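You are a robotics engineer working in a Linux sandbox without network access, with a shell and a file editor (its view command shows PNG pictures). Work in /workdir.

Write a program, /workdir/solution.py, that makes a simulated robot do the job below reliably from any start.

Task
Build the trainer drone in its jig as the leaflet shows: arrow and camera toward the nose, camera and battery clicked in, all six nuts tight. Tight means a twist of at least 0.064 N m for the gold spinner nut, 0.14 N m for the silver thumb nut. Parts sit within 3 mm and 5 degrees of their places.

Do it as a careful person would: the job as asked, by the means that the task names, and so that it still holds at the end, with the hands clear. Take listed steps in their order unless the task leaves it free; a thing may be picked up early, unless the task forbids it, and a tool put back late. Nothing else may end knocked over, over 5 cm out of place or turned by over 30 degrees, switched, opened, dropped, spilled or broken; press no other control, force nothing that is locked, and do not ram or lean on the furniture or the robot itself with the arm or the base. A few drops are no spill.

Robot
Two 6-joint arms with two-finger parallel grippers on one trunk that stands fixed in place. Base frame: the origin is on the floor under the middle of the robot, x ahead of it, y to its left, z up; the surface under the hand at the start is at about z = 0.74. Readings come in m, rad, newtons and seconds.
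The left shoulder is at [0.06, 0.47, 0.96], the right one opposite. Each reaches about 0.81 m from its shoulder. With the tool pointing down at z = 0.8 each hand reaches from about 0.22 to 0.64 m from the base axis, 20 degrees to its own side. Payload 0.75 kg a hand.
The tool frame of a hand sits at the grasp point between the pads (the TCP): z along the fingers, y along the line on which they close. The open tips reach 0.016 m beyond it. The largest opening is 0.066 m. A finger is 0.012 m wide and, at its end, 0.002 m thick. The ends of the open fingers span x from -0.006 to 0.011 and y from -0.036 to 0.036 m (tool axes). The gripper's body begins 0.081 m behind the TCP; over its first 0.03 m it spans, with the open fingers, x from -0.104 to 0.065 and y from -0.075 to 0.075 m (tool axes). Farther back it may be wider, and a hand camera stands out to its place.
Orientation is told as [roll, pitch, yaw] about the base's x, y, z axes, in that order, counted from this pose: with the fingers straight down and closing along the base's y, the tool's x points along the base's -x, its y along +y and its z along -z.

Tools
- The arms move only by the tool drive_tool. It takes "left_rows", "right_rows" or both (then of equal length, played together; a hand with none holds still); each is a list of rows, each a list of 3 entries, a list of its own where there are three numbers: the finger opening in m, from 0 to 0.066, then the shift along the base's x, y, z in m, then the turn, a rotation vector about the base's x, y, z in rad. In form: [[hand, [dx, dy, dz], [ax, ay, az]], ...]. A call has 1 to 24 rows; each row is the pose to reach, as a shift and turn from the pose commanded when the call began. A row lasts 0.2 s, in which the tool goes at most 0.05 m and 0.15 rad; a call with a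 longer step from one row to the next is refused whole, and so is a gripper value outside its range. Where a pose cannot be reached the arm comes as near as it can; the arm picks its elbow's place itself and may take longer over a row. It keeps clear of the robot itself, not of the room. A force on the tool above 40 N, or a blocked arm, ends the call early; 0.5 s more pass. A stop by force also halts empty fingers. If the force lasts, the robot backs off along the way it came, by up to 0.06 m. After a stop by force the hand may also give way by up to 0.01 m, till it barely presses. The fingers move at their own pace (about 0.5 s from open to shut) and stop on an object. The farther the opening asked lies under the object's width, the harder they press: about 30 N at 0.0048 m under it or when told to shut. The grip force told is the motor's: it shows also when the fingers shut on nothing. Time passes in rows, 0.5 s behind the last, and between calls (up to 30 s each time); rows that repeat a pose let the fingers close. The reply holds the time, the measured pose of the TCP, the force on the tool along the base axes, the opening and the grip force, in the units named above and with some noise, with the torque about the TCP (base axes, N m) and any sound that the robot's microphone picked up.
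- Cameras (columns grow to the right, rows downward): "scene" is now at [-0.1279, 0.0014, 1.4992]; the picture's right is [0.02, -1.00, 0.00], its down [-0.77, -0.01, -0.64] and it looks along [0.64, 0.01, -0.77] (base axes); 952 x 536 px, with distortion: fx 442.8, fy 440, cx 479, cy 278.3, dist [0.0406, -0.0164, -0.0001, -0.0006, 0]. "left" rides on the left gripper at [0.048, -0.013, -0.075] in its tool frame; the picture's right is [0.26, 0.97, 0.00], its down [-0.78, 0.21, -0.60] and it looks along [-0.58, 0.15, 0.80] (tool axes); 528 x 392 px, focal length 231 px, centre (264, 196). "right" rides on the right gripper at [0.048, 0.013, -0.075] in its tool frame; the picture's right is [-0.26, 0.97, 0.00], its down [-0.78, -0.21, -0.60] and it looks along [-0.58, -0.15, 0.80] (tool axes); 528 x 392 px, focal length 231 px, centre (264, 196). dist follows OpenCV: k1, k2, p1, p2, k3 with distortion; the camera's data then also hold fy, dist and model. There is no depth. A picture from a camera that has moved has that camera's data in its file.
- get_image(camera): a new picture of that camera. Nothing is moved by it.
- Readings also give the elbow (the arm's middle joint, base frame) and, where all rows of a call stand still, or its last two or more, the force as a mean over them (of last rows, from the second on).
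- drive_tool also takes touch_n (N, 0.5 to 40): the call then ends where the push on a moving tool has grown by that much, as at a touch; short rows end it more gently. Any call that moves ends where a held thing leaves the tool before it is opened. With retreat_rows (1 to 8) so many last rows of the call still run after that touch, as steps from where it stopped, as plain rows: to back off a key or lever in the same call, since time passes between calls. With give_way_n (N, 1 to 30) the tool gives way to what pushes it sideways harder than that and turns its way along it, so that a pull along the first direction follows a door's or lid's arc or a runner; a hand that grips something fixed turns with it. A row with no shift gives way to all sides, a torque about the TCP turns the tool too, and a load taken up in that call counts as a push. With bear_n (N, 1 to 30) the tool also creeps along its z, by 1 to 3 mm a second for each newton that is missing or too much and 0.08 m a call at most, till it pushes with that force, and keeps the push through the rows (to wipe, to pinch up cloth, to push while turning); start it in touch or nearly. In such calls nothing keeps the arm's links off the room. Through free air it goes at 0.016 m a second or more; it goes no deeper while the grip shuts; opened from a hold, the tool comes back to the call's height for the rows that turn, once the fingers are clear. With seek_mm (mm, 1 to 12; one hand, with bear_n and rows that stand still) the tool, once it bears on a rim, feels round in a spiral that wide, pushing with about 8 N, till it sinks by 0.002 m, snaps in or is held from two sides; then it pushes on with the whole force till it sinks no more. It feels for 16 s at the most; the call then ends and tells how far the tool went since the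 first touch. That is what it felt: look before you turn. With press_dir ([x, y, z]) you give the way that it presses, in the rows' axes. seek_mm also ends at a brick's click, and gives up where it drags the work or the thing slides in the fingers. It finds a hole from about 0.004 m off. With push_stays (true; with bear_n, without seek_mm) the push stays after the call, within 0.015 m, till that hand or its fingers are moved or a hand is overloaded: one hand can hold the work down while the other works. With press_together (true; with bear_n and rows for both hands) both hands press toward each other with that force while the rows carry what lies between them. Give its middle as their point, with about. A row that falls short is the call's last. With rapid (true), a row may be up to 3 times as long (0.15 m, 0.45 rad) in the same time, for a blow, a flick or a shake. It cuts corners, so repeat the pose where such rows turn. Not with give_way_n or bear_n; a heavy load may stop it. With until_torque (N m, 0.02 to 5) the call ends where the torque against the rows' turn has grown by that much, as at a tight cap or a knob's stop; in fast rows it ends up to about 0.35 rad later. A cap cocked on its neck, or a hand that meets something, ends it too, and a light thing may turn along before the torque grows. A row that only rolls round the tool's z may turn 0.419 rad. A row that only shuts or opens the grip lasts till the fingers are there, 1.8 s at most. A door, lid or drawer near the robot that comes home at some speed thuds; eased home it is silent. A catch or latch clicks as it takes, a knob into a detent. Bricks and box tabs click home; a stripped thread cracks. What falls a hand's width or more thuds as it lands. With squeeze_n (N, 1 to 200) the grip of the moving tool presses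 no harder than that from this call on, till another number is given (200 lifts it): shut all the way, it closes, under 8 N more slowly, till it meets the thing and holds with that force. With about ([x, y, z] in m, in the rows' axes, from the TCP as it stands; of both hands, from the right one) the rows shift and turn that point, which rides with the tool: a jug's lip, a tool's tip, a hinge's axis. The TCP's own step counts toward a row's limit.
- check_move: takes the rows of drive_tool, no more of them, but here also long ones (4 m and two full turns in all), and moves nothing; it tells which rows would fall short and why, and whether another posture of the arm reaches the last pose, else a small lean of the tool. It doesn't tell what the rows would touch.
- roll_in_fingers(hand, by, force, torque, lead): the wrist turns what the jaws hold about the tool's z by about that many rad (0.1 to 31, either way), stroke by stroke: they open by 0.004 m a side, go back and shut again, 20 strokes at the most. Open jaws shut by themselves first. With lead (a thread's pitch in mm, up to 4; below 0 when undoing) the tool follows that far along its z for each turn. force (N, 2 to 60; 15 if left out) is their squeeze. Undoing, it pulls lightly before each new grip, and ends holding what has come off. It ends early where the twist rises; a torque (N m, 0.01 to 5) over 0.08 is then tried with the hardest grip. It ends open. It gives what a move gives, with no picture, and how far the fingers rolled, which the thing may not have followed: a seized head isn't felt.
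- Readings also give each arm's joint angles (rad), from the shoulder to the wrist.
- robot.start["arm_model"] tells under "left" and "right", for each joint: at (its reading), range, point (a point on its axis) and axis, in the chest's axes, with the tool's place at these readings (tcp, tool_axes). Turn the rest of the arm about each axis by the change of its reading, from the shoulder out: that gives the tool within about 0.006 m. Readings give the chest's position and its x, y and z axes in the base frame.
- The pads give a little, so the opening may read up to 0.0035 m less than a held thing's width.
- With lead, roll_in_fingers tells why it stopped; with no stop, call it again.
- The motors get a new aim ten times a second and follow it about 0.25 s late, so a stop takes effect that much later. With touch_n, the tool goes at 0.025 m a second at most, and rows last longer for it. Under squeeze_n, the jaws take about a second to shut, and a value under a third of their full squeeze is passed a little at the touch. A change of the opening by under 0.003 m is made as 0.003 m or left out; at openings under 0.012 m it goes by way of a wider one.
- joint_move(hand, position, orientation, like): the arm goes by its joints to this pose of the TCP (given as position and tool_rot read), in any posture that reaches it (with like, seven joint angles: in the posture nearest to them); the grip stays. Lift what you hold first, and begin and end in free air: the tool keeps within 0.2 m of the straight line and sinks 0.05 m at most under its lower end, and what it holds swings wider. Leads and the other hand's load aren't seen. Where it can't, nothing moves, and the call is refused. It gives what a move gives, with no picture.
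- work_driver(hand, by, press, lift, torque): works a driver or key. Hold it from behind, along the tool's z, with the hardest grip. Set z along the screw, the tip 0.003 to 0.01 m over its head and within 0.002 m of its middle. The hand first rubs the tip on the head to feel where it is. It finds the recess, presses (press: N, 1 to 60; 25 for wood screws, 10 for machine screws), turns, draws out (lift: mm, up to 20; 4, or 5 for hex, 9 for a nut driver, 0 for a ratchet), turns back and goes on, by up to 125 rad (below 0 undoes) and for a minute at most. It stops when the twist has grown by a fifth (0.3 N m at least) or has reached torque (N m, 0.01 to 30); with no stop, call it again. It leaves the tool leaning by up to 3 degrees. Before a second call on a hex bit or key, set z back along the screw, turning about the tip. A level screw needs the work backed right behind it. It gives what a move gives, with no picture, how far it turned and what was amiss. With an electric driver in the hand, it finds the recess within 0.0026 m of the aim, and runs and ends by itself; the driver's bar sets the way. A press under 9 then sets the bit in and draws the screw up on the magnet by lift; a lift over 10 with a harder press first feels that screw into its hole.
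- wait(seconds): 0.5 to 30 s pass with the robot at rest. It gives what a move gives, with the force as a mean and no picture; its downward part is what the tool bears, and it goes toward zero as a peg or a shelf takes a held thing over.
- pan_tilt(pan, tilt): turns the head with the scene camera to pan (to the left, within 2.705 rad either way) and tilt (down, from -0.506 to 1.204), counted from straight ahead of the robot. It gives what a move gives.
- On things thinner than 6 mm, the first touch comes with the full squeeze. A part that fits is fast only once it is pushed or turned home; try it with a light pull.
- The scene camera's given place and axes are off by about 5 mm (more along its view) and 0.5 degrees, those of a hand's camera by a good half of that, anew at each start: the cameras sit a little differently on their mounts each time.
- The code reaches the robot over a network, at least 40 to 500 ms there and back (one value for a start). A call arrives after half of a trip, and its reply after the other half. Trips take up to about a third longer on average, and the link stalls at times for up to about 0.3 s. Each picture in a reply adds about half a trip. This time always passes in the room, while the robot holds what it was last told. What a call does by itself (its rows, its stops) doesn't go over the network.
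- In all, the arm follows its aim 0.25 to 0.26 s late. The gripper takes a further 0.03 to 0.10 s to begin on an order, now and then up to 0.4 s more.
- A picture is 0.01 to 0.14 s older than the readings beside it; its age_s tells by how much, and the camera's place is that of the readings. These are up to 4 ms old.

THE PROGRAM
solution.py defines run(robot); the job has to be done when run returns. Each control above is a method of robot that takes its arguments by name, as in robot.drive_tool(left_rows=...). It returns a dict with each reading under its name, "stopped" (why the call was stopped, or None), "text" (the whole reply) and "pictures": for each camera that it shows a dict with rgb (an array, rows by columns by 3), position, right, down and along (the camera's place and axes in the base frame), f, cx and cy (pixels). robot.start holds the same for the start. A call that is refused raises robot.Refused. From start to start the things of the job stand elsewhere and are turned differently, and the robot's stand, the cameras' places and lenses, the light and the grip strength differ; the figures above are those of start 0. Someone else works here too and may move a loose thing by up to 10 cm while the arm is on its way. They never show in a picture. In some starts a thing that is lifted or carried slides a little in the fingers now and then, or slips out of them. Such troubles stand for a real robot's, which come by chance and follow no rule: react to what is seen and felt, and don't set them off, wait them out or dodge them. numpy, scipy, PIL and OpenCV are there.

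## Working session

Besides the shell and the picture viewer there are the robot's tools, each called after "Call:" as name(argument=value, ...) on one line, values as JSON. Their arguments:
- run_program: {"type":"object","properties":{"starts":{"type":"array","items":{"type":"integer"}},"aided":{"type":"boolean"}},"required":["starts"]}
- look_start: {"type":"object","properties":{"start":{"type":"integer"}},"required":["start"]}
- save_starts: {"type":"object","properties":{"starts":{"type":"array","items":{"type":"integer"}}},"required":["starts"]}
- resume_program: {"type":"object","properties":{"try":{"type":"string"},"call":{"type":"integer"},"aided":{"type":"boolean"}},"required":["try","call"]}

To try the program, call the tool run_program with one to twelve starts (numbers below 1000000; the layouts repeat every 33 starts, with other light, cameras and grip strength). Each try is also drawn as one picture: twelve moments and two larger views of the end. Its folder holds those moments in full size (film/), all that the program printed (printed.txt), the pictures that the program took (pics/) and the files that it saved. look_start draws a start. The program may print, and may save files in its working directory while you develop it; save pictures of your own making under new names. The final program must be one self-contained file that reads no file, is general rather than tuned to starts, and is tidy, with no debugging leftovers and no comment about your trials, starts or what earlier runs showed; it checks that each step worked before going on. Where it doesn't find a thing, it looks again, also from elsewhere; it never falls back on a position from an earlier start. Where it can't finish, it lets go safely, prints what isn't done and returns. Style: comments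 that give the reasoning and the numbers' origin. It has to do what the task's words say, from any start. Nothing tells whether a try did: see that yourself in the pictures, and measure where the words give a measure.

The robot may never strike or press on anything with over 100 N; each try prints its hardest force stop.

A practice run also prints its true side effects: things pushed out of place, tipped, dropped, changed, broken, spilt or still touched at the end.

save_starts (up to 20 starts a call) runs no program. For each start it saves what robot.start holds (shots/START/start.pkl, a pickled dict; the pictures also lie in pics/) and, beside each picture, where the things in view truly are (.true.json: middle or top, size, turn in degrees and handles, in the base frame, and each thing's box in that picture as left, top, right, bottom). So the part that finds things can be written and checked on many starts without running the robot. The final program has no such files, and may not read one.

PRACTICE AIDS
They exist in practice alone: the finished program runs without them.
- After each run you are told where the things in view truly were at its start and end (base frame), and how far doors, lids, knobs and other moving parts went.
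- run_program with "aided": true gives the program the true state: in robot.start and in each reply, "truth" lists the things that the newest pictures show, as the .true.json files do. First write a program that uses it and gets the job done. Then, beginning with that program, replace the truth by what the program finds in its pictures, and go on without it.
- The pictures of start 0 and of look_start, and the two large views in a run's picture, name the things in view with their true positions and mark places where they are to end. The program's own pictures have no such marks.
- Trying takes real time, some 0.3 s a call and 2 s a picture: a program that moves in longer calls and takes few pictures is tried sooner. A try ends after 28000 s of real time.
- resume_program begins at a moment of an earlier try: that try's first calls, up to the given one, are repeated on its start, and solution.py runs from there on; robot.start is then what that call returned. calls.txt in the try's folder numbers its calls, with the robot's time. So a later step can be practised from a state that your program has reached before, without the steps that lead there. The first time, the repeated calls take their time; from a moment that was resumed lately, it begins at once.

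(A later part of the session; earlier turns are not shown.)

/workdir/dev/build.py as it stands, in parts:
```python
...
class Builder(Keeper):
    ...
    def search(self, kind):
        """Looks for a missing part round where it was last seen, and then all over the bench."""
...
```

```bash
cd /workdir; python - <<'E'
import glob,re,numpy as np,collections
D=collections.defaultdict(list);W=collections.defaultdict(list)
for f in sorted(glob.glob('runs/054*/out.txt')+glob.glob('runs/051*/out.txt')):
    step=-1;h=None;n=0;firm=False;feels=0;seq=[]
    for l in open(f):
        m=re.search(r'MARK step.*step (\d+)$',l)
        if m: step=int(m[1])
        m=re.match(r' *\d+ stroke (\w+) (\S+) lean (\S+) (firm)? ?pad (\S+)',l)
        if m: firm=bool(m[4]);n=0;lean=abs(float(m[3]))
        m=re.match(r' *\d+ nut (\S+) -> \[(.*?)\]',l)
        if m: h=float(m[2].split()[2])
        m=re.match(r' *\d+   stroke (\S+) \[.*?\] \[.*?\] (\S+) (\S+) tz (\S+) (\S+) (\S+)',l)
        if m:
            n+=1;k='thumb' if step<12 else 'gold'
            key=(k,'firm' if firm else 'light',(f'n{min(n-1,29)//6*6:02d}' if firm else 'high' if h>2.5 else 'low'))
            D[key].append(float(m[6]));W[key].append(float(m[2]))
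for k in sorted(D): print(k,len(D[k]),'mean %.3f sd %.3f'%(np.mean(D[k]),np.std(D[k])),np.percentile(D[k],[5,25,50,75,95]).round(2),'width sd %.2f'%np.std(W[k]))
E
awk '/MARK step.*step 18$/{on=1} /MARK step.*step 19$/{on=0} on' runs/054_start159/out.txt | grep "stroke\|nut \|FEEL\|TIGHT" | cut -c1-130 | tail -62
```

```text
('gold', 'firm', 'n00') 450 mean 0.031 sd 0.093 [-0.11 -0.03  0.03  0.09  0.17] width sd 0.24
('gold', 'firm', 'n06') 446 mean 0.031 sd 0.092 [-0.12 -0.03  0.03  0.1   0.17] width sd 0.23
('gold', 'firm', 'n12') 431 mean 0.028 sd 0.091 [-0.11 -0.03  0.02  0.09  0.16] width sd 0.24
('gold', 'firm', 'n18') 311 mean 0.017 sd 0.094 [-0.14 -0.04  0.01  0.08  0.17] width sd 0.26
('gold', 'firm', 'n24') 572 mean -0.001 sd 0.085 [-0.13 -0.06  0.    0.05  0.14] width sd 0.22
('gold', 'light', 'high') 1078 mean 0.018 sd 0.085 [-0.12 -0.03  0.02  0.07  0.15] width sd 0.29
('gold', 'light', 'low') 577 mean 0.025 sd 0.095 [-0.14 -0.03  0.03  0.09  0.17] width sd 0.24
('thumb', 'firm', 'n00') 433 mean 0.123 sd 0.141 [-0.09  0.03  0.11  0.22  0.36] width sd 0.53
('thumb', 'firm', 'n06') 253 mean 0.120 sd 0.146 [-0.07  0.02  0.1   0.2   0.39] width sd 0.45
('thumb', 'firm', 'n12') 226 mean 0.141 sd 0.143 [-0.08  0.04  0.14  0.23  0.38] width sd 0.44
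('thumb', 'firm', 'n18') 203 mean 0.150 sd 0.134 [-0.05  0.06  0.15  0.24  0.36] width sd 0.50
('thumb', 'firm', 'n24') 565 mean 0.096 sd 0.159 [-0.14 -0.02  0.09  0.2   0.37] width sd 0.45
('thumb', 'light', 'high') 695 mean 0.027 sd 0.090 [-0.12 -0.02  0.02  0.07  0.18] width sd 0.44
('thumb', 'light', 'low') 102 mean 0.021 sd 0.113 [-0.17 -0.04  0.02  0.09  0.17] width sd 0.33
2163   stroke 10 [0.3 0.3 0.2] [-0.4 -0.4 -1.2] 12.60 9.10 tz -0.02 0.08 -0.10
2165   stroke 10 [ 0.5 -0.8 -1.1] [-0.8 -0.2 -1.6] 12.60 9.40 tz -0.02 0.04 -0.06
2167   stroke 10 [-1.  -1.3 -0.2] [-0.1  0.5 -0.9] 13.00 8.50 tz -0.02 0.00 -0.02
2169   stroke 10 [-0.6 -0.6 -1.1] [ 0.1 -0.  -2. ] 13.10 8.30 tz 0.01 0.10 -0.09
2171   stroke 10 [-0.5  0.3  0.2] [ 0.6 -0.1 -0.4] 13.30 7.70 tz 0.01 0.07 -0.06
2173   stroke 10 [ 0.1  0.2 -0.2] [ 0.5 -0.  -0.7] 13.30 8.10 tz 0.06 0.11 -0.05
2177 nut 3.23 -> [-2.1 -1.3  3.6] 
2178   stroke 10 [ 0.5 -0.5  1. ] [0.9 0.4 0.4] 12.80 9.00 tz 0.03 0.05 -0.02
2180   stroke 10 [-0.1 -0.7 -0.2] [ 0.2 -0.3 -1.8] 13.00 8.40 tz 0.05 0.04 0.01
2182   stroke 10 [ 0.2 -0.  -0.4] [ 0.6 -0.4 -0.9] 13.10 8.80 tz 0.08 0.08 0.00
2184   stroke 10 [-0.5  0.1  0.1] [ 0.3 -0.3 -0.8] 13.30 8.20 tz 0.06 0.02 0.04
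2186   stroke 10 [ 0.4  0.3 -0.6] [ 1.   0.3 -0.6] 13.30 8.70 tz -0.01 0.07 -0.08
2188   stroke 10 [ 0.  -0.2  0.7] [0.4 0.2 0.2] 12.80 8.70 tz 0.03 0.06 -0.04
2192 nut 1.97 -> [-0.7 -0.3  1.3] 
2193   stroke 10 [-2.1 -0.8  0.9] [ 0.4 -0.3 -1. ] 13.00 8.00 tz 0.09 0.08 0.01
2195   stroke 10 [-0.1 -0.7 -0.7] [ 0.4  0.2 -1.1] 13.10 8.20 tz 0.01 0.04 -0.03
2197   stroke 10 [0.1 0.4 0.2] [ 0.8 -0.5  0.1] 13.10 8.80 tz 0.00 0.05 -0.05
2199   stroke 10 [ 0.7 -0.6 -0.6] [-0.2 -0.  -0.5] 13.30 9.10 tz 0.04 -0.01 0.04
2203 nut 0.23 -> [-0.7  0.2  0.7] 
2204   stroke 10 [-0.5 -0.1 -0.2] [-0.4  0.7 -0.2] 12.80 7.80 tz 0.09 0.12 -0.03
2206   stroke 10 [ 0.2 -0.2  0. ] [-1.2  1.2  0.3] 13.00 8.50 tz 0.03 0.07 -0.04
2210 nut 0.19 -> [0.7 1.2 0.4] 
2211 stroke right 48.00 lean -8.00 firm pad 7.17
2213 nut 0.40 -> [-0.7 -0.3  0. ] 
2217 nut 0.04 -> [-0.6 -0.8 -1.4] 
2222   stroke 19 [-0.1  0.4 -0.4] [ 0.5 -0.  -0.6] 12.80 16.50 tz 0.02 0.05 -0.03
2224   stroke 19 [-0.2  0.3 -0.1] [0.8 0.3 0.2] 12.80 17.90 tz -0.02 0.08 -0.11
2226   stroke 19 [-0.   0.  -0.2] [ 0.5  0.  -0.6] 13.00 17.90 tz 0.03 0.04 -0.01
2228   stroke 19 [-0.5  0.7 -0.2] [-0.3 -0.2 -0.9] 13.00 16.60 tz 0.02 0.08 -0.06
2230   stroke 19 [ 0.2 -0.9  0.6] [1.  0.3 0.7] 13.00 17.50 tz 0.05 0.08 -0.04
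2232   stroke 19 [-0.4  0.4 -0.3] [ 0.1 -0.1 -0.2] 13.00 18.70 tz 0.04 0.01 0.03
2234   stroke 19 [-0.5  0.   0.7] [0.9 0.3 0.5] 13.10 17.60 tz 0.04 0.00 0.04
2236   stroke 19 [-0.  -0.3 -0.5] [ 0.8  0.5 -0.3] 13.10 18.00 tz 0.07 0.09 -0.02
2238   stroke 19 [-0.   0.2 -0.2] [ 0.4  0.2 -0.3] 13.10 16.40 tz 0.00 0.06 -0.06
2242 nut -1.43 -> [ 0.1  0.1 -1.7] 
2243   stroke 19 [ 0.2 -0.2 -0.2] [ 0.8  0.4 -0.5] 13.10 17.90 tz 0.02 0.06 -0.04
2245   stroke 19 [-0.1 -0.5 -0.1] [ 0.4 -0.  -0.4] 13.10 17.60 tz -0.00 0.05 -0.06
2247   stroke 19 [0.3 0.7 0.4] [ 0.9  0.4 -0. ] 13.10 16.80 tz 0.01 0.06 -0.06
2249   stroke 19 [ 0.2  0.2 -0. ] [-0.2 -0.1 -0.2] 13.10 16.70 tz 0.01 0.09 -0.09
2251   stroke 19 [-0.   0.3  0.2] [ 0.3 -0.  -0.1] 13.10 17.90 tz 0.01 0.06 -0.05
2255 nut -1.66 -> [ 0.7  0.4 -2.2] 
2256   stroke 19 [-0.8  1.5 -0.4] [ 0.4  0.5 -0.7] 13.10 16.30 tz 0.00 0.04 -0.04
2258   stroke 19 [ 0.   0.1 -0. ] [ 0.4  0.5 -0.3] 13.10 18.00 tz 0.04 0.04 0.00
2260   stroke 19 [ 0.3 -0.5 -0.1] [ 0.5  0.7 -0.1] 13.00 17.10 tz 0.06 0.07 -0.01
2262   stroke 19 [-0.   1.1 -0.2] [ 0.1 -0.1 -0.4] 13.10 17.60 tz 0.01 0.08 -0.07
2264   stroke 19 [-0.4 -0.4  0.7] [0.3 0.6 0.3] 13.10 17.80 tz 0.08 0.08 -0.01
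2266   stroke 19 [-0.8  0.  -0.7] [ 0.3  0.7 -0.3] 13.00 16.90 tz 0.08 0.08 0.00
2267   FEEL [-0.04  0.   -0.01 -0.07 -0.01  0.  ]
2268   stroke 19 [1.1 0.5 0.4] [-0.2  0.   0. ] 13.10 17.70 tz -0.00 0.09 -0.10
2270   stroke 19 [-0.6 -0.2 -0.3] [-0.1  0.3 -0.5] 13.10 16.50 tz 0.02 0.04 -0.01
2272   stroke 19 [ 0.1  0.2 -0.1] [-1.1 -0.  -0.2] 13.10 18.00 tz -0.01 0.06 -0.07
2274   stroke 19 [-0.  -0.4  0.4] [-0.3  0.5  0. ] 13.10 18.20 tz 0.02 0.06 -0.04
2276   stroke 19 [-0.  -0.6  0.1] [-0.4  0.5 -0.4] 13.10 17.70 tz 0.01 0.07 -0.06
2280 nut -2.18 -> [ 1.1  1.  -2. ] 
2281   stroke 19 [ 0.1 -1.  -0.5] [ 0.   0.2 -0.8] 13.10 16.60 tz 0.02 0.07 -0.05
2283   stroke 19 [0.3 0.9 1. ] [0.6 0.9 0.6] 13.00 17.50 tz 0.06 0.09 -0.03
2285   stroke 19 [-0.7 -0.4  0.3] [ 0.6  1.  -0.3] 13.00 16.60 tz 0.09 0.02 0.07
2287   stroke 19 [ 1.6  1.3 -0.1] [-0.4 -0.5 -0.2] 13.10 17.00 tz 0.02 0.04 -0.02
2289   stroke 19 [-0.3 -0.4  0.1] [-0.1 -0.2 -0.4] 13.10 17.20 tz 0.14 0.05 0.08
2291   stroke 19 [-0.5 -0.4  0.7] [0.2 0.8 0.4] 12.80 16.50 tz 0.08 0.08 -0.01
2292   FEEL [-0.05 -0.03  0.07 -0.02  0.08 -0.01]
2297 TIGHT -0.77 
```

```bash
cd /workdir; ls -la --time-style=full-iso tmp/e*.py | awk '{print substr($7,1,5),$9}' | sort | tr '\n' ' '; echo; ls runs | sed -n 1,200p | awk -F_ '$1>=36 && $1<=48' | tr '\n' ' '; echo; grep -l "SPINNER" tmp/e*.py; cat tmp/e100.py | head -60
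```

```text
01:11 tmp/e100.py 01:13 tmp/e101.py 01:14 tmp/e102.py 03:14 tmp/e50.py 03:15 tmp/e51.py 03:24 tmp/e52.py 03:28 tmp/e53.py 03:33 tmp/e54.py 03:35 tmp/e55.py 03:35 tmp/e56.py 05:04 tmp/e1.py 05:05 tmp/e2.py 05:05 tmp/e3.py 05:10 tmp/e4.py 05:10 tmp/e5.py 05:11 tmp/e6.py 08:53 tmp/endnuts.py 08:53 tmp/endpics.py 21:56 tmp/ed.py 23:15 tmp/e60.py 23:16 tmp/e61.py 23:18 tmp/e62.py 23:25 tmp/e63.py 
036_start0 037_start0 038_start0 039_start0 040_start101 040_start102 040_start103 040_start104 040_start105 040_start106 040_start107 040_start108 041_start109 041_start110 041_start111 041_start112 041_start113 041_start114 041_start115 041_start116 041_start117 041_start118 041_start119 041_start120 042_start121 042_start122 042_start123 042_start124 042_start125 042_start126 042_start127 042_start128 042_start129 042_start130 042_start131 042_start132 043_start123 044_start127 045_start132 046_start123 047_start130 048_start130 
tmp/e102.py
tmp/e54.py
tmp/e60.py
tmp/e62.py
tmp/e63.py
from ed import *
# pecks
cut('fitter.py','        def peck(aside, depth):','        def low():','''        def peck(aside, depth):
            """Goes over a spot and down. Returns where the way down began."""
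            path = [hand.line(tool(kind.entry + 0.004, aside), 0.04)]
            if not kind.fold:
                # A nut has so little play that the joints' slack is first taken up downward, in a move of its own.
                above = tool(kind.entry + 0.007, aside)
                hand.follow(np.vstack([hand.line(above, 0.04), hand.line(tool(kind.entry + 0.004, aside), 0.03, above)]))
                path, aside = [], offset().mean(0) * (1, 1, 0) if False else aside
            return aside

''')
cut('fitter.py','        def peck(aside, depth):','        def low():','''        def peck(aside, depth):
            """Goes over a spot and down on it. Returns where the way down began."""
            above, near, below = (tool(height, aside) for height in (
                kind.entry + 0.007, kind.entry + 0.004, max(kind.entry - depth, -0.003)))
            if kind.fold:
                start = aside
                hand.follow(np.vstack([hand.line(near, 0.04), hand.line(below, 0.03, near)]), free=False)
            else:
                # A nut has so little play that the joints' slack is first taken up downward, in a move of its own.
                hand.follow(np.vstack([hand.line(above, 0.04), hand.line(near, 0.03, above)]))
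                start = offset().mean(0)
                hand.go(below, 0.03, free=False)
            log('peck', aside[:2] * 1e3, (start * 1e3).round(1), offset().ravel().round(4) * 1e3, (apply(hand.T, PAD)[2] - level) * 1e3)  #D
            return start

''')
sub('fitter.py','''            start = peck(search.aim(), 0.009)
            if low() or attempt % 4 == 3:
''','''            start = peck(search.aim(), 0.009)
            # What is held right over its socket can bear the 8 N with which the robot feels round for it.
            feels = kind in CLICKING and attempt > 0 and not low()
            if feels:
                hand.bear(8, seek_mm=4)
                log('felt', offset().ravel().round(4) * 1e3)  #D
            if hand.clicked:
                return error @ seat
            if low() or attempt % 4 == 3:
''')
sub('fitter.py','''            search.rule_out(start, offset().mean(0))
''','''            search.rule_out(start, offset().mean(0))
            if feels:
                hand.go(shifted(hand.T, 0.02 * UP), 0.06)
''')
cut('fitter.py','    def insert(self, hand, seat):','    def pictures_of','''    def click_in(self, hand, seat):
        """Presses the load ever harder until it clicks. After that it is fast, and lifting it would lift the drone."""
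        try:
            self.engage(hand, seat)
            for newtons in (12, 16, 20, 24, 26):
                if not hand.clicked:
                    hand.bear(newtons)
            hand.bear(1)
        except Trouble:
            if not hand.clicked:
                raise
        if not hand.clicked:
            raise Trouble(f'the {hand.load.kind.name} does not click in')
```

```bash
cd /workdir; grep -A12 -m1 "^--- 2286" runs/054_start159/replies.txt | cut -c1-400; grep -A12 -m1 "^--- 2287" runs/054_start159/replies.txt | cut -c1-400;  grep -A12 -m1 "^--- 2288" runs/054_start159/replies.txt | cut -c1-400
```

```text
--- 2286 drive_tool {}
clock: 6390.8
left_position: [0.2812, 0.473, 0.9943]
left_tool_rot: [0.054, -0.044, -0.298]
left_wrist_force: [0.4, -0.8, 0.1]
left_mean force: [0.14, 0.3, -0.15]
left_ft_torque: [0.02, -0.02, 0.0]
left_width: 0.0245
left_grip_force: 0.0
left_joint angles: [0.023, -0.475, 0.0, 2.248, -0.042, 1.311, -0.264]
left_elbow: [-0.0238, 0.472, 1.254]
right_position: [0.4222, -0.0134, 0.8238]
right_tool_rot: [0.046, -0.143, 1.281]
--- 2287 drive_tool {'squeeze_n': 19, 'until_torque': 0.8}
clock: 6394.7
left_position: [0.2812, 0.473, 0.9943]
left_tool_rot: [0.054, -0.044, -0.298]
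left_wrist_force: [0.0, 0.1, 1.1]
left_ft_torque: [0.02, 0.04, -0.02]
left_width: 0.0245
left_grip_force: 0.1
left_joint angles: [0.023, -0.475, 0.0, 2.248, -0.042, 1.311, -0.264]
left_elbow: [-0.0238, 0.472, 1.254]
right_position: [0.4202, -0.0165, 0.8228]
right_tool_rot: [0.031, -0.103, 0.454]
right_wrist_force: [-12.3, -16.4, 2.4]
--- 2288 drive_tool {}
clock: 6398.4
left_position: [0.2812, 0.473, 0.9943]
left_tool_rot: [0.054, -0.044, -0.298]
left_wrist_force: [-0.5, 0.4, -0.3]
left_mean force: [0.09, -0.14, -0.26]
left_ft_torque: [-0.03, 0.02, 0.0]
left_width: 0.0245
left_grip_force: 0.2
left_joint angles: [0.023, -0.475, 0.0, 2.248, -0.042, 1.311, -0.264]
left_elbow: [-0.0238, 0.472, 1.254]
right_position: [0.4202, -0.0149, 0.824]
right_tool_rot: [0.045, -0.134, 1.291]
```

```bash
cd /workdir; ls; cat dev/screw.py
```

```text
dev
make.py
pics
runs
shots
solution.py
start0
tmp
from fitter import *
#--
PITCH = 0.8 * MM
# For each kind of nut: its width, the twist that counts as tight, and the squeeze for tightening. The pads slip at
# 0.4 to 0.7 times the squeeze times the width, which is well over that twist and too little to strip the thread.
NUTS = {THUMB_NUT: (19.6 * MM, 0.14, 28), SPINNER: (13.8 * MM, 0.064, 19)}
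# How high above a nut's seat the fingertips may stay (mm), each with a cost: the pads roll off a nut that stands
# still the sooner, the less of it they cover. At 9.3 mm they pass over the battery's fence.
TIP_HEIGHTS = {THUMB_NUT: {3.5: 0.0, 5.0: 0.15, 6.5: 0.35, 9.3: 1.7}, SPINNER: {3.5: 0.0, 5.0: 0.5}}
HEADING_STEP = math.radians(4)
# The pictures give a nut's height to within this.
HEIGHT_DOUBT = 1.2 * MM
# A nut that stands lower than this may be on its seat already.
NEARLY_DOWN = 2.8 * MM


def best_stroke(hands, room, nut, seat, firm):
    """The hand, its first pose and the angle for a clockwise sweep round a nut, at one lean and with ease.

    A light stroke is as long as fits in one call, 128 degrees. A firm one is deep, and ends after 48 degrees,
    or after 24 once the pads have rolled off that nut.
    """
    kind, longest = nut.kind, (6 if nut.rolled_off else 12) if firm else 32
    best, width = (-np.inf, None, None, 0), NUTS[kind][0]
    for hand, (low, price), lean in itertools.product(hands, TIP_HEIGHTS[kind].items(), np.radians(np.arange(-44, 61, 4))):
        # At a forward lean the camera looks down along the nut, and tells its height badly.
        price = price if firm else 0.2 * price + 0.3 * (lean > 0.25)
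        if math.log(longest) - price < best[0]:
            continue
        headings = bearing(hand, seat[:3, 3]) - HEADING_STEP * np.arange(-67, 68)
        R = tool_turn(0, lean)
        tools = np.array([pose(rot_z(heading), seat[:3, 3]) for heading in headings]) @ pose(R, (low * MM + tip_drop(lean)) * UP - R @ PAD)
        q, cost = hand.joints_for(tools), strain(hand, tools)
        ok = cost < 0.8
        for opening in (width, width + 8 * MM):
            ok[ok] = room.headroom(hand_at(tools[ok], opening), 2) > MM
        # The hand may be 3 mm low, and a finger that opens against the battery's fence drags the drone out of its jig.
        opens = ok.copy()
        opens[ok] = room.headroom(hand_at(tools[ok], width + 9 * MM), 2) > 3.2 * MM
        steps, run = abs(np.diff(q, axis=0)), 0
        for i in range(1, len(tools)):
            run = min(run + 1, longest) if ok[i] and ok[i - 1] and steps[i - 1].max() < 0.25 else 0
            if run > 2:
                # The less the shoulder has to move, the truer the stroke.
                worth = (math.log(run - 1.5) - price - 1.5 * (not opens[i]) - 0.8 * cost[i - run:i + 1].max()
                         - 15 * steps[i - run:i, 1].mean())
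                best = max(best, (worth, hand, tools[i - run], run * HEADING_STEP), key=lambda stroke: stroke[0])
    return best[1:]


class Runner:
    """Turns a nut clockwise, stroke by stroke. The tool cannot stand upright so far out, so it sweeps round a cone.

    Its poses are laid out round the nut's seat. error is how the jig appears shifted to the hand in this posture.
    """

    def __init__(self, fitter, nut, seat, firm):
        self.fitter, self.nut, self.seat, self.firm = fitter, nut, seat, firm
        self.error, self.centre = np.eye(4), np.zeros(3)
        self.width, self.tight, self.squeeze = NUTS[nut.kind]
        # A motor may stand some millimetres off the seat, and then the strokes move along with it.
        room = fitter.room(nut, *([] if nut.kind.host else [fitter.host(nut.kind, seat)]))
        self.hand, self.first, self.sweep = best_stroke(fitter.hands, room, nut, seat, firm)
        if self.hand is None:
            raise Trouble(f'no hand can turn the {nut.kind.name}')
        log('stroke', self.hand.side, math.degrees(self.sweep), 'lean', math.degrees(math.acos(-self.first[2, 2])) * np.sign(self.first[2, 0]), 'firm' * firm, 'pad', (apply(self.first, PAD)[2] - seat[2, 3]) * 1e3)  #D
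        self.sway = fitter.sway_of(nut)
        # Some 6 degrees of each stroke go into the slack of the wrist and the pads.
        self.drop = PITCH * (self.sweep - 0.1) / (2 * math.pi)
        self.lay_out(self.sweep)

    def lay_out(self, sweep):
        """Divides a sweep into rows of 8 degrees, with three shorter ones at each end."""
        count = np.arange(round(sweep / (2 * HEADING_STEP)) + 3)
        shares = np.cumsum(np.r_[0, np.minimum(4, 1 + np.minimum(count, count[::-1]))])
        self.shares = shares / shares[-1]
        self.laid_out = np.array([turned(self.first, rot_z(-sweep * share), self.seat[:3, 3]) for share in self.shares])

    @property
    def tools(self):
        return pose(None, self.centre) @ self.laid_out

    @property
    def height(self):
        return self.nut.T[2, 3] - self.seat[2, 3]

    @property
    def twist(self):
        """The twist about the nut's axis. Only the torque about the tool's own is free of the large joints' friction."""
        axis = self.hand.reading[:3, 2]
        return self.hand.reply[self.hand.side + '_ft_torque'] @ axis / axis[2]

    def miss(self, k):
        return apply(self.hand.T, PAD) - apply(self.tools[k], PAD)

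    def path_through(self, tools):
        """Joint angles for some poses and a last, slight clockwise roll, so that the wrist's friction always reads alike."""
        path = self.hand.joints_for(tools)
        return np.vstack([path, path[-1] + (0, 0, 0, 0, 0, 0.02 * MIRROR[self.hand.side])])

    def approach(self):
        """Comes down round the nut at the sweep's end, and looks at it from there and from the sweep's start."""
        hand, fitter = self.hand, self.fitter
        hand.opening = self.width + 0.013
        fitter.travel(hand, shifted(self.tools[-1], 0.025 * UP))
        shots = [hand.look()]
        self.error = fitter.locate_frame(shots, self.nut.middle, self.error)
        self.aim_at(shots)
        hand.opening = self.width + 0.010
        hand.go(self.tools[-1], 0.04, free=False)
        shots = self.look_both_ways()
        self.error = fitter.locate_frame(shots, self.nut.middle, self.error)
        self.aim_at(shots)

    def aim_at(self, shots):
        """Measures the nut, and centres the strokes on it. A motor arm that has swivelled is drawn back a little."""
        fitter, nut = self.fitter, self.nut
        others = [(part.kind.shape, self.error @ part.T) for part in fitter.fixtures[:1] + fitter.built
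                  if part.kind not in PROPS and part is not nut]
        # Only the two ends of a long stroke differ enough for their pictures to give a height.
        gauges = len(shots) > 1 and not self.firm
        T = fitter.find_nut(shots, nut, self.error @ nut.T, others, (2 if gauges else 0.3) * MM)
        log('nut', self.height * 1e3, '->', ((inv(self.error @ self.seat) @ T)[:3, 3] * 1e3).round(1), truth('nut', self.seat))  #D
        nut.T = pose(self.seat[:3, :3], (inv(self.error) @ T)[:3, 3])
        if gauges:
            nut.to_go = max(0.0, self.height) + HEIGHT_DOUBT
        swivel = (nut.T - self.seat)[:3, 3] @ self.sway
        # While the nut stands high, the fingers keep farther from what lies below.
        rise = 0.5 * np.clip(self.height - 2 * MM, 0, 3.5 * MM)
        self.centre = T[:3, 3] - self.seat[:3, 3] + (rise - self.height) * UP - np.clip(swivel, -MM, MM) * self.sway

    def swing_back(self):
        """Opens the fingers and goes back to the sweep's start in an arch, which keeps them off what lies below."""
        hand = self.hand
        arch = np.array([shifted(T, 4 * MM * UP * math.sin(math.pi * share) ** 0.5) for T, share in zip(self.tools, self.shares)])
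        path = self.path_through(arch[::-1])
        back = hand.leads(path)
        hand.send([back[0], self.width + 0.009, *back[1:], back[-1], back[-1]])
        hand.learn_aim(path[-1])

    def look_both_ways(self):
        first = self.hand.look()
        self.swing_back()
        return [first, self.hand.look()]

    def get_round(self):
        """Makes sure that the open fingers stand round the nut at the sweep's start."""
        if norm(self.miss(0)) > 2.5 * MM:
            log('  again', self.miss(0) * 1e3)  #D
            self.hand.go(shifted(self.tools[0], 0.008 * UP), 0.05)
            self.hand.go(self.tools[0], 0.04)
            if self.hand.settle(self.tools[0]) > 4 * MM:
                raise Trouble(f'the fingers do not get round the {self.nut.kind.name}')

    def stroke(self, squeeze):
        """Grips the nut and sweeps round. Returns by how much the twist then exceeds that on the open hand."""
        hand, idle = self.hand, self.twist
        self.get_round()
        start = self.miss(0)  #D
        self.nut.T, self.nut.to_go = shifted(self.nut.T, -np.clip(self.height, 0, self.drop) * UP), self.nut.to_go - self.drop
        # The hand bears down a little while it grips, so as not to lift the drone. No nut takes as much as 0.8 N m.
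        ahead = hand.leads(self.path_through(pose(None, -0.7 * MM * UP) @ self.tools))
        try:
            hand.send([0.0, ahead[0], *ahead, ahead[-1]], squeeze_n=squeeze, until_torque=0.8)
        except Stopped:
            # Mostly the pads have rolled off the nut, which they do only when it stands still.
            self.nut.to_go, self.nut.rolled_off = self.nut.to_go - PITCH / 2, self.firm
            raise
        log('  stroke', squeeze, (start * 1e3).round(1), (self.miss(-1) * 1e3).round(1), hand.width * 1e3, hand.reply[hand.side + '_grip_force'], 'tz', self.twist, idle, self.twist - idle)  #D
        if abs(hand.width - self.width) > 3.5 * MM or heard(hand.reply, 'crack'):
            raise Trouble(f'the {self.nut.kind.name} gives way')
        # A stroke ends within 2.5 mm of its height, unless the frame has climbed onto one of the jig's tabs.
        if self.miss(-1)[2] > 2.8 * MM:
            raise Trouble(f'the {self.nut.kind.name} has risen')
        return self.twist - idle

    def turn(self, drop, squeeze, astray=np.inf):
        """Strokes that should lower the nut by drop, unless one ends astray, and a look. Returns the drop that is due."""
        for count in range(1, math.ceil(drop / self.drop) + 1):
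            self.stroke(squeeze)
            if count * self.drop >= drop or norm(self.miss(-1)[:2]) > astray:
                break
            self.swing_back()
        self.hand.send([self.width + 0.009] * 2)
        self.aim_at(self.look_both_ways())
        return count * self.drop

    def run_down(self, lowest):
        """Turns the nut down to a height with a light grip, looking after every two turns at the most."""
        before, due, stalls = self.height, 0.0, 0
        while self.height > lowest + 0.3 * MM:
            due += self.turn(min(2 * PITCH, self.height - lowest), 10 + 3 * stalls, 3 * MM)
            if due > PITCH:
                stalls += before - self.height < 0.4 * due
                before, due = self.height, 0.0
            if stalls and self.height < NEARLY_DOWN:
                return
            if stalls > 2 and self.nut.was_down:
                # It only looks high. It is on its thread, and to lift it off would be to lift the drone.
                self.nut.to_go = 0.0
                return
            if stalls > 2:
                if self.height > THREAD[self.nut.kind] - MM:
                    self.fitter.unseat(self.nut)
                raise Trouble(f'the {self.nut.kind.name} does not run down')

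    def feel(self):
        """The twist that the nut holds. It rises and falls with the nut's facets, so the strokes differ in length."""
        twists = []
        for share in (1.0, 0.8, 0.6) * 2:
            self.lay_out(share * self.sweep)
            twists.append(self.stroke(self.squeeze))
            self.swing_back()
        self.lay_out(self.sweep)
        log('  FEEL', np.round(twists, 2))  #D
        return sorted(twists)[-2]

    def tighten(self):
        """Makes the strokes that are still to go, in the last of which the pads slip, and measures the twist.

        The wrist's torque is a rough gauge, so it also does if the nut has had three more turns than it has room for.
        """
        while self.nut.to_go > -3 * PITCH:
            drop = min(PITCH, self.nut.to_go - 4 * self.drop)
            if drop < self.drop and self.feel() > self.tight:
                return
            self.turn(drop if drop >= self.drop else PITCH / 2, self.squeeze)

    def draw(self, shift):
        """Grips the nut and draws it aside.

        That takes up to 6 N, for which the soft arm has to aim up to 25 mm farther, and about 2 mm spring back.
        """
        hand, way = self.hand, unit(shift)
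        self.centre = self.centre + np.clip((self.nut.T - self.seat)[:3, 3] @ self.sway, -MM, MM) * self.sway
        self.get_round()
        hand.send([0.0] * 3, squeeze_n=self.squeeze)
        start = hand.T
        # If the robot stops the pull for its force, the next look tells how far the motor has come.
        with contextlib.suppress(Stopped):
            for reach in np.arange(0.005, 0.03, 0.003):
                hand.go(shifted(start, reach * (way - 0.15 * UP)), 0.03, free=False)
                log('  draw', reach * 1e3, (hand.T - start)[:3, 3] * 1e3)  #D
                if (hand.T - start)[:3, 3] @ way > norm(shift) + 0.5 * MM:
                    break
        self.fitter.let_go(hand)
```

```bash
cd /workdir; cat dev/build.py; cat dev/x3.py; cat tmp/stub.py
```

```text
from frame import *
#--
# Seconds after which the job is overdue, at five minutes a part and a third to spare. Each step then gets fewer tries.
LATE = 8000


class Builder(Keeper):
    """Goes through the leaflet's steps."""

    def part_of(self, step):
        return next((part for part in self.built if part.step == step), None)

    def open_seats(self):
        return [seat for step, seat in enumerate(seats_in(self.jig)) if not self.part_of(step)]

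    def plan(self, part, seat):
        move = next_move(self.hands, part, alike(part.kind, seat), self.room(part), self.jig, self.penalty.get(part.kind, 0.0))
        return self.plan_aside(part) if np.isinf(move.cost) and part.kind in THIN else move

    def plan_aside(self, part, keep_off=()):
        """The best carry of a part to a spot that stays free, and from where it can go on to its seat."""
        kind, room, penalty = part.kind, self.room(part), self.penalty.get(part.kind, 0.0)
        seat = next(seat for other, seat in self.open_seats() if other is kind)
        to_come = [(DISC if other in PROPS else other.shape, T) for other, T in self.open_seats()]
        later = Room(self.bodies(part) + to_come + list(keep_off))
        move = by_relay(self.hands, part, alike(kind, shifted(seat, THREAD.get(kind, 0) * UP)), room, later, self.jig, penalty)
        if np.isinf(move.cost) and kind in THIN and tilt_of(part.T) > 0.8:
            return by_toppling(self.hands, part, room, later, self.jig, penalty)
        return move

    def effort(self, part, room):
        """The cost of the best grip by which a part can be picked up at all."""
        return min(cheapest(part.kind, ease(hand, part.kind, part.T), [(room, part.T)])[0] for hand in self.hands)

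    def shut_in_by(self, kind, seat):
        """A loose part that would be hard to pick up once a seat is filled, or that lies too close to the jig for any grip."""
        body = (DISC if kind in PROPS else kind.shape), seat
        spare = [part for part in self.loose if part.kind is not kind and norm(part.middle - apply(seat, kind.shape.middle)) < 0.2]
        for part in spare:
            now, then = (self.effort(part, Room(self.bodies(part) + more)) for more in ([], [body]))
            if then > max(now + 0.8, 3.0) or np.isinf(now) and not part.nudged and np.isinf(self.effort(part, self.room(*self.loose))):
                return part
        return None

    def in_way_of(self, part):
        """The loose part without which another could be picked up most easily."""
        near = [other for other in self.loose if other is not part and norm(other.middle - part.middle) < 0.1 + other.kind.shape.radius]
        near = [other for other in near if np.isfinite(self.effort(part, self.room(*self.loose)) + self.effort(other, self.room(other)))]
        return min(near, default=None,
                   key=lambda other: min(self.effort(part, self.room(part, other)), 50) + norm(other.middle - part.middle))

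    def next_carry(self, kind, seat):
        """The part to be carried next for a step, and a function that plans that carry."""
        part = self.shut_in_by(kind, seat)
        if part:
            return part, lambda: self.plan_aside(part)
        parts = sorted((part for part in self.loose if part.kind is kind), key=lambda part: norm(part.middle - seat[:3, 3]))
        # A part that is on its way already, or that was put wrongly, is taken first.
        wanted = self.last_carried if self.last_carried in parts else parts[0]
        if not wanted.inspected or np.isfinite(self.effort(wanted, self.room(wanted))) or not self.in_way_of(wanted):
            return wanted, lambda: self.plan(wanted, seat)
        part = self.in_way_of(wanted)
        return part, lambda: self.plan_aside(part, [(DISC, pose(None, wanted.middle + 0.04 * UP))])

    def poke(self, paths, room):
        """Takes the shut fingertips along the easiest of some paths, each a cost and points. Returns whether one was free."""
        options = [(np.inf, None, None)]
        for (cost, points), hand, lean, turn in itertools.product(paths, self.hands, np.arange(0, 1.2, 0.08), (0, 0.3, -0.3)):
            R = tool_turn(bearing(hand, points[0]) + turn, lean)
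            tools = np.array([pose(R, point + tip_drop(lean) * UP - R @ PAD) for point in points])
            cost += strain(hand, tools).max() + lean + abs(turn)
            if cost < options[-1][0]:
                options.append(min(options[-1], (cost + crowding(room, tools, np.full(len(tools), -6 * MM)).max(), hand, tools),
                                   key=lambda option: option[0]))
        cost, hand, tools = options[-1]
        if hand:
            log('poke', hand.side, cost, apply(tools[0], PAD), apply(tools[-1], PAD))  #D
            hand.opening = 0.0
            self.travel(hand, shifted(tools[0], 0.025 * UP))
            hand.go(tools[0], 0.04, free=False)
            hand.follow(hand.joints_for(tools), free=False)
            self.lift(hand)
        return bool(hand)

    def spin_clear(self, propeller, part):
        """Notes where a propeller's blades stand. If they keep the hands from a part below, a finger pushes them round."""
        bare = not any(nut.kind is SPINNER and norm((nut.T - propeller.T)[:2, 3]) < 0.02 for nut in self.built)
        for _ in range(3):
            propeller.T, propeller.spins = self.measure(self.nearest(propeller.middle), propeller)[0].T, False
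            angles, bodies = np.radians(np.arange(-60, 60, 10)), self.bodies(part, propeller)
            efforts = np.array([min(9, self.effort(part, Room(bodies + [(propeller.kind.shape, propeller.T @ pose(rot_z(angle)))])))
                                for angle in angles])
            log('spin', efforts.round(1))  #D
            angle = angles[np.argmin(efforts + np.roll(efforts, 1) + np.roll(efforts, -1))]
            if efforts[angles == 0] < efforts.min() + 1 or not angle or not bare:
                return
            # The finger starts in a gap 45 mm from the shaft, where it touches a blade 0.3 rad from the blade's middle.
            arc = np.linspace(-0.8 * np.sign(angle), angle - 0.3 * np.sign(angle), 20)
            paths = [(0, [apply(propeller.T @ pose(rot_z(blade + a)), (0.045, 0, -0.004)) for a in arc])
                     for blade in np.radians((0, 120, 240))]
            if not self.poke(paths, self.room(propeller)):
                return

    def nudge(self, part):
        """A finger pushes a part that no grip gets at by 3 cm, to where one does. Returns whether it could.

        What leans steeply on something is pushed in any case, as that lays it flat.
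        """
        room, corners, part.nudged = self.room(part), apply(part.T, part.kind.shape.a), True
        steep, options = part.kind.levelled(part.T)[1] > 0.5, []
        for way in (rot_z(heading)[:, 0] for heading in np.radians(np.arange(0, 360, 15))):
            free = room.headroom(corners + np.multiply.outer((0.01, 0.02, 0.03), way)[:, None], 1)
            if steep:
                options.append((-free.sum(), way))
            elif free.min() > -MM:
                options.append((self.effort(Part(part.kind, shifted(part.T, 0.03 * way)), room), way))
        for effort, way in sorted(options, key=lambda option: option[0]):
            # The fingertips' middle is up to 6 mm from their edge, and starts 3 mm farther back.
            start = -((part.middle - corners) @ way).max() - 9 * MM
            line = part.middle * (1, 1, 0) + np.outer(np.linspace(start, 0.02 if steep else start + 0.035, 14), way)
            paths = [(2 * share, line + (corners[:, 2].min() + share * np.ptp(corners[:, 2])) * UP) for share in (0.1, 0.4, 0.65, 0.85)]
            if np.isfinite(effort) and self.poke(paths, room):
                part.T = shifted(part.T, 0.03 * way)
                return True
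        return False

    def look_on_stud(self, kind, place):
        """A nut that was lost from sight at its stud may still be on it."""
        for step, (other, seat) in enumerate(seats_in(self.jig)):
            if other is kind and kind in NUTS and not self.part_of(step) and norm((seat - place)[:2, 3]) < 0.015:
                nut = Part(kind, shifted(self.seat_on_host(kind, seat), 0.5 * THREAD[kind] * UP))
                with contextlib.suppress(Trouble):
                    self.view_nut(nut)
                    nut.step = step
                    self.built.append(nut)

    def search(self, kind):
        """Looks for a missing part round where it was last seen, and then all over the bench."""
        wanted = self.missing(kind)

        def found():
            return self.missing(kind) < wanted

        def uncover(place, reach):
            """A nut can hide under a propeller that sits on its peg."""
            for propeller in sorted(self.loose, key=lambda part: norm(part.middle - place[:3, 3])):
                peg = propeller.T
                if (kind in NUTS and not found() and propeller.kind in PROPS and propeller.middle[2] > TABLE + 0.012
                        and norm((peg - place)[:2, 3]) < reach):
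                    self.convey(propeller, lambda: self.plan_aside(propeller, [(DISC, peg)]))
                    self.look_round(kind, peg)

        if kind in self.last_seen:
            place = self.last_seen[kind]
            self.look_on_stud(kind, place)
            del self.last_seen[kind]
            if not found():
                self.look_round(kind, place)
            uncover(place, 0.16)
        self.survey(found, kind)
        uncover(self.jig, np.inf)
        log('search', kind.name, wanted, '->', self.missing(kind), [(p.middle.round(3), round(p.match, 2)) for p in self.loose if p.kind is kind])  #D
        if not found():
            self.phantoms = []
            raise Missing(f'the {kind.name} is nowhere to be seen')

    def build_in(self, hand, part, step):
        part.step, part.spins = step, part.kind in PROPS
        self.built.append(part)
        if hand.doubt > 3 or clearance(hand, self.room(), [hand.q]) < 0.02:
            self.lift(hand)
        # A click is proof enough, and a nut is measured as it is run down.
        if part.kind not in (*NUTS, *CLICKING):
            self.check(hand, part)

    def convey(self, part, plan, step=None, looked=None):
        """Picks a part up by a plan, and fits it as a step or sets it down. looked: the hand that has just inspected it."""
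        move = plan()
        if np.isinf(move.cost):
            for propeller in [other for other in self.built if other.spins and norm((other.middle - part.middle)[:2]) < 0.1]:
                self.spin_clear(propeller, part)
            move = plan()
        if np.isinf(move.cost):
            if self.nudge(part):
                return
            raise Trouble(f'no hand gets at the {part.kind.name}')
        log('move', part.kind.name, move.hand.side, move.cost, move.final, show(move.goal), 'hold', grips_of(part.kind).centre[move.grip] * 1e3, 'lean', math.degrees(math.acos(-(part.T @ grips_of(part.kind).T[move.grip])[2, 2])))  #D
        if move.hand is not looked:
            self.inspect(move.hand, part)
        before = self.penalty.get(part.kind, 0.0)
        self.take(move.hand, part, move.grip)
        mark(self, 'held')  #D
        if move.final:
            self.build_in(move.hand, self.insert(move.hand, move.goal), step)
        elif move.topples:
            self.topple(move.hand, move.goal)
        else:
            self.set_down(move.hand, move.goal)
            self.last_carried = self.loose[-1]
        self.penalty[part.kind] = 0.0 if move.final else before

    def carry(self, step):
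        """Makes one carry toward filling a step's seat."""
        kind, seat = seats_in(self.jig)[step]
        seat = shifted(self.seat_on_host(kind, seat), THREAD.get(kind, 0) * UP)
        for part in self.built:
            part.spins = part.kind in PROPS
        # Whatever was lost is looked for at once, as it may lie where something else is to go.
        for lost in list(self.last_seen):
            self.search(lost)
        if self.part_of(step):
            return
        if not any(part.kind is kind for part in self.loose):
            self.search(kind)
        part, plan = self.next_carry(kind, seat)
        hand = plan().hand or self.nearest(part.middle)
        self.inspect(hand, part)
        home = min(alike(kind, seat), key=lambda T: gap(T, part.T)[1])
        home = shifted(home, np.clip((part.T - home)[2, 3], -THREAD.get(kind, 0), 0) * UP)
        if part.kind is kind and kind not in CLICKING and tilt_of(part.T) < 0.1 and norm(
                apply(part.T, kind.mates) - apply(home, kind.mates)).max() < (3 if kind.host else 6) * MM:
            # It slipped out of the fingers right over its seat, or it is a nut that was lost from sight on its stud.
            self.loose.remove(part)
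            self.build_in(hand, Part(kind, home), step)
        else:
            self.convey(part, plan, step, hand)

    def fill(self, step):
        """Carries until a step's seat is filled, and returns the part in it."""
        for _ in range(8):
            if self.part_of(step):
                return self.part_of(step)
            self.carry(next(earlier for earlier in range(step + 1) if not self.part_of(earlier)))
        raise Trouble(f'the {seats_in(self.jig)[step][0].name} does not get to its place')

    def runner(self, step, firm):
        runner = Runner(self, self.fill(step), seats_in(self.jig)[step][1], firm)
        runner.approach()
        return runner

    def height(self, step):
        return (self.fill(step).T - seats_in(self.jig)[step][1])[2, 3]

    def run_down(self, step, lowest):
        """Runs a nut down to a height above its seat, unless it is nearly down already."""
        if self.height(step) > NEARLY_DOWN:
            runner = self.runner(step, False)
            runner.run_down(lowest)
            runner.nut.was_down = True
            self.lift(runner.hand)

    def tighten(self, step, times=1):
        """Tightens a nut, unless that was done so many times, and sees that it is down on its seat."""
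        nut = self.fill(step)
        if nut.tightenings < times:
            runner = self.runner(step, True)
            runner.tighten()
            self.lift(runner.hand)
            self.view_nut(nut)
            if self.height(step) > NEARLY_DOWN:
                # The strokes may have worked the frame up onto a tab, and the nut with it.
                nut.T = shifted(nut.T, -self.height(step) * UP)
                self.seat_frame()
                self.press_frame()
                self.view_nut(nut)
            log('TIGHT', self.height(step) * 1e3, truth('nut', nut.T))  #D
            # A nut that looks high is worked on for as long as that lowers it.
            if NEARLY_DOWN < self.height(step) < nut.stood - MM:
                nut.stood = self.height(step)
                raise Trouble(f'the {nut.kind.name} is not down on its seat')
            nut.T, nut.to_go, nut.tightenings = shifted(nut.T, -self.height(step) * UP), 0.0, times

    def true_up(self, step):
        """Tightening may swivel a motor's arm on its pins. This draws it back by its nut, if need be.

        The motor is twice as far from the pins as the arm's middle, so a little more than 3 mm there is let pass in the end.
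        """
        self.do(step)
        nut, seat = self.part_of(step), seats_in(self.jig)[step][1]
        while nut.draws < 3:
            self.view_nut(nut)
            nut.T = shifted(nut.T, -self.height(step) * UP)
            self.swivel(self.host(SPINNER, seat), nut.T[:3, 3])
            off = (nut.T - seat)[:3, 3] @ self.sway_of(nut)
            log('true up', off * 1e3, truth('nut', seat))  #D
            if abs(off) < (2.4 + 0.4 * nut.draws) * MM:
                return
            nut.draws += 1
            runner = self.runner(step, False)
            runner.draw(-off * runner.sway)
            self.lift(runner.hand)
            nut.T = seat

    def finish(self):
        self.seat_frame()
        # The hand's height is true to 2 mm, and the jig's tabs are 6 mm high.
        if self.press_frame() > 3.5 * MM:
            raise Trouble('the frame does not lie flat in the jig')

    def do(self, step):
        kind, seat = seats_in(self.jig)[step]
        if kind in PROPS and not self.part_of(step):
            arm = self.host(kind, seat)
            arm.T = self.measure(self.nearest(seat[:3, 3]), arm)[0].T
        self.fill(step)
        if kind is SPINNER:
            self.run_down(step, 0.3 * MM)
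            self.tighten(step)
        elif kind is THUMB_NUT and seats_in(self.jig)[step + 1][0] is THUMB_NUT:
            # One thumb nut alone would tip the plates like a see-saw, so the first waits just short of its seat.
            self.run_down(step, 0.9 * MM)
        elif kind is THUMB_NUT:
            self.run_down(step - 1, 0.9 * MM)
            # The light strokes cover little of a low thumb nut, so they end before it can stall.
            self.run_down(step, 1.8 * MM)
            for k, times in ((step, 1), (step - 1, 1), (step, 2)):
                self.tighten(k, times)

    def persist(self, action, *arguments):
        """Tries something until it works, clearing up after each mishap."""
        cares, patience = [], 24
        while patience > 0:
            try:
                for task in (self.recover, *cares, lambda: action(*arguments)):
                    task()
                return
            except Exception as trouble:
                # Besides a Trouble this may be a call that the robot refuses, or a fit that has no picture to go by.
                log('TROUBLE', trouble, '' if isinstance(trouble, Trouble) else __import__('traceback').format_exc())  #D
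                mark(self, 'trouble')  #D
                self.say(f'Mishap: {trouble}.')
                why, patience = trouble, patience - (6 if isinstance(trouble, Missing) else 1) * (4 if self.clock > LATE else 1)
                # Any mishap may have moved the frame. If it was the care of the frame that failed, the work goes on.
                jolted = any(part.kind is TRAY for part in self.built) and any(
                    clearance(hand, Room([part.body for part in self.built]), [hand.q]) < 0 for hand in self.hands)
                cares = [] if task in cares or not self.part_of(0) else [self.seat_frame] + [self.press_frame] * jolted
        raise Trouble(why)

    def build(self):
        for step, (kind, _) in enumerate(seats_in(self.jig)):
            self.done = step  #D
            mark(self, 'step')  #D
            self.say(f'Part {step + 1}: {kind.name}')
            self.persist(self.do, step)
        for nut in [part for part in self.built if part.kind is SPINNER]:
            self.persist(self.true_up, nut.step)
        self.persist(self.finish)

    def withdraw(self):
        """Sets down whatever is still held, and takes both hands clear of the bench."""
        self.persist(self.rest, self.hands)

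    def undone(self):
        unfitted = [f'{KIT[kind] - fitted} {kind.name} not fitted' for kind in KIT
                    for fitted in [sum(part.kind is kind for part in self.built)] if fitted < KIT[kind]]
        return unfitted + [f'a {part.kind.name} not tight' for part in self.built if part.kind in NUTS and not part.tightenings]


def run(robot):
    builder = Builder(robot)
    try:
        builder.persist(builder.set_up)
        builder.persist(builder.survey, builder.has_all)
        builder.build()
        builder.say('The drone is built.')
    except Trouble as trouble:
        builder.say(f'Stopped because {trouble}. Not done: ' + (', '.join(builder.undone()) or 'the last check'))
    try:
        builder.withdraw()
    except Trouble as trouble:
        builder.say(f'The hands are not parked, because {trouble}.')
from build import *
import build
import dlog,traceback,contextlib,time,os
np.set_printoptions(precision=4,suppress=True,linewidth=200)
def limit(troubles=6,done=99,wall=1e9):
    n=[0];t0=time.time()
    def stop(b,tag):
        n[0]+=tag=='trouble'
        return n[0]>=troubles or time.time()-t0>wall*60 or (tag=='step' and b.done>=done)
    return stop
def run(robot,resume=None,stop=None,then=None,**patch):
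    t0=time.time();dlog.S.on=True;dlog.S.stop=stop;robot=dlog.Proxy(robot)
    with contextlib.redirect_stdout(open('out.txt','w')):
        try:
            if resume:
                b=dlog.restore('/workdir/runs/'+resume,robot)
                for k in('last_seen','penalty'): b.__dict__.setdefault(k,{})
                for h in b.hands:
                    for k,v in dict(best_match=0.,doubt=2.,held_width=None,expected=None).items(): h.__dict__.setdefault(k,v)
                b.__dict__.update(patch);b.__dict__.setdefault('last_carried',None);b.__dict__.setdefault('phantoms',[])
                for h in b.hands: h.__dict__.setdefault('clicked',False)
                b.last_seen={k:v if np.ndim(v)==2 else pose(None,v) for k,v in b.last_seen.items()}
                for i,p in enumerate(b.built):
                    p.spins=p.kind in PROPS
                    if p.step is None: p.step=i
            else:
                b=Builder(robot);b.persist(b.set_up);b.persist(b.survey,b.has_all)
                log('missing',[k.name for k in KIT if b.missing(k)])
            then(b) if then else b.build()
            b.withdraw();log('FINISHED',b.undone())
        except dlog.Done: pass
        except Exception: print(traceback.format_exc())
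        import resource;log('END rss',resource.getrusage(0).ru_maxrss//1024,'cpu',time.process_time(),'clock',dlog.S.clock,'wall',time.time()-t0)
import sys; sys.path.insert(0, '/workdir/dev')
import x3
def run(robot): x3.run(robot, stop=x3.limit(30, 99, 85))
```

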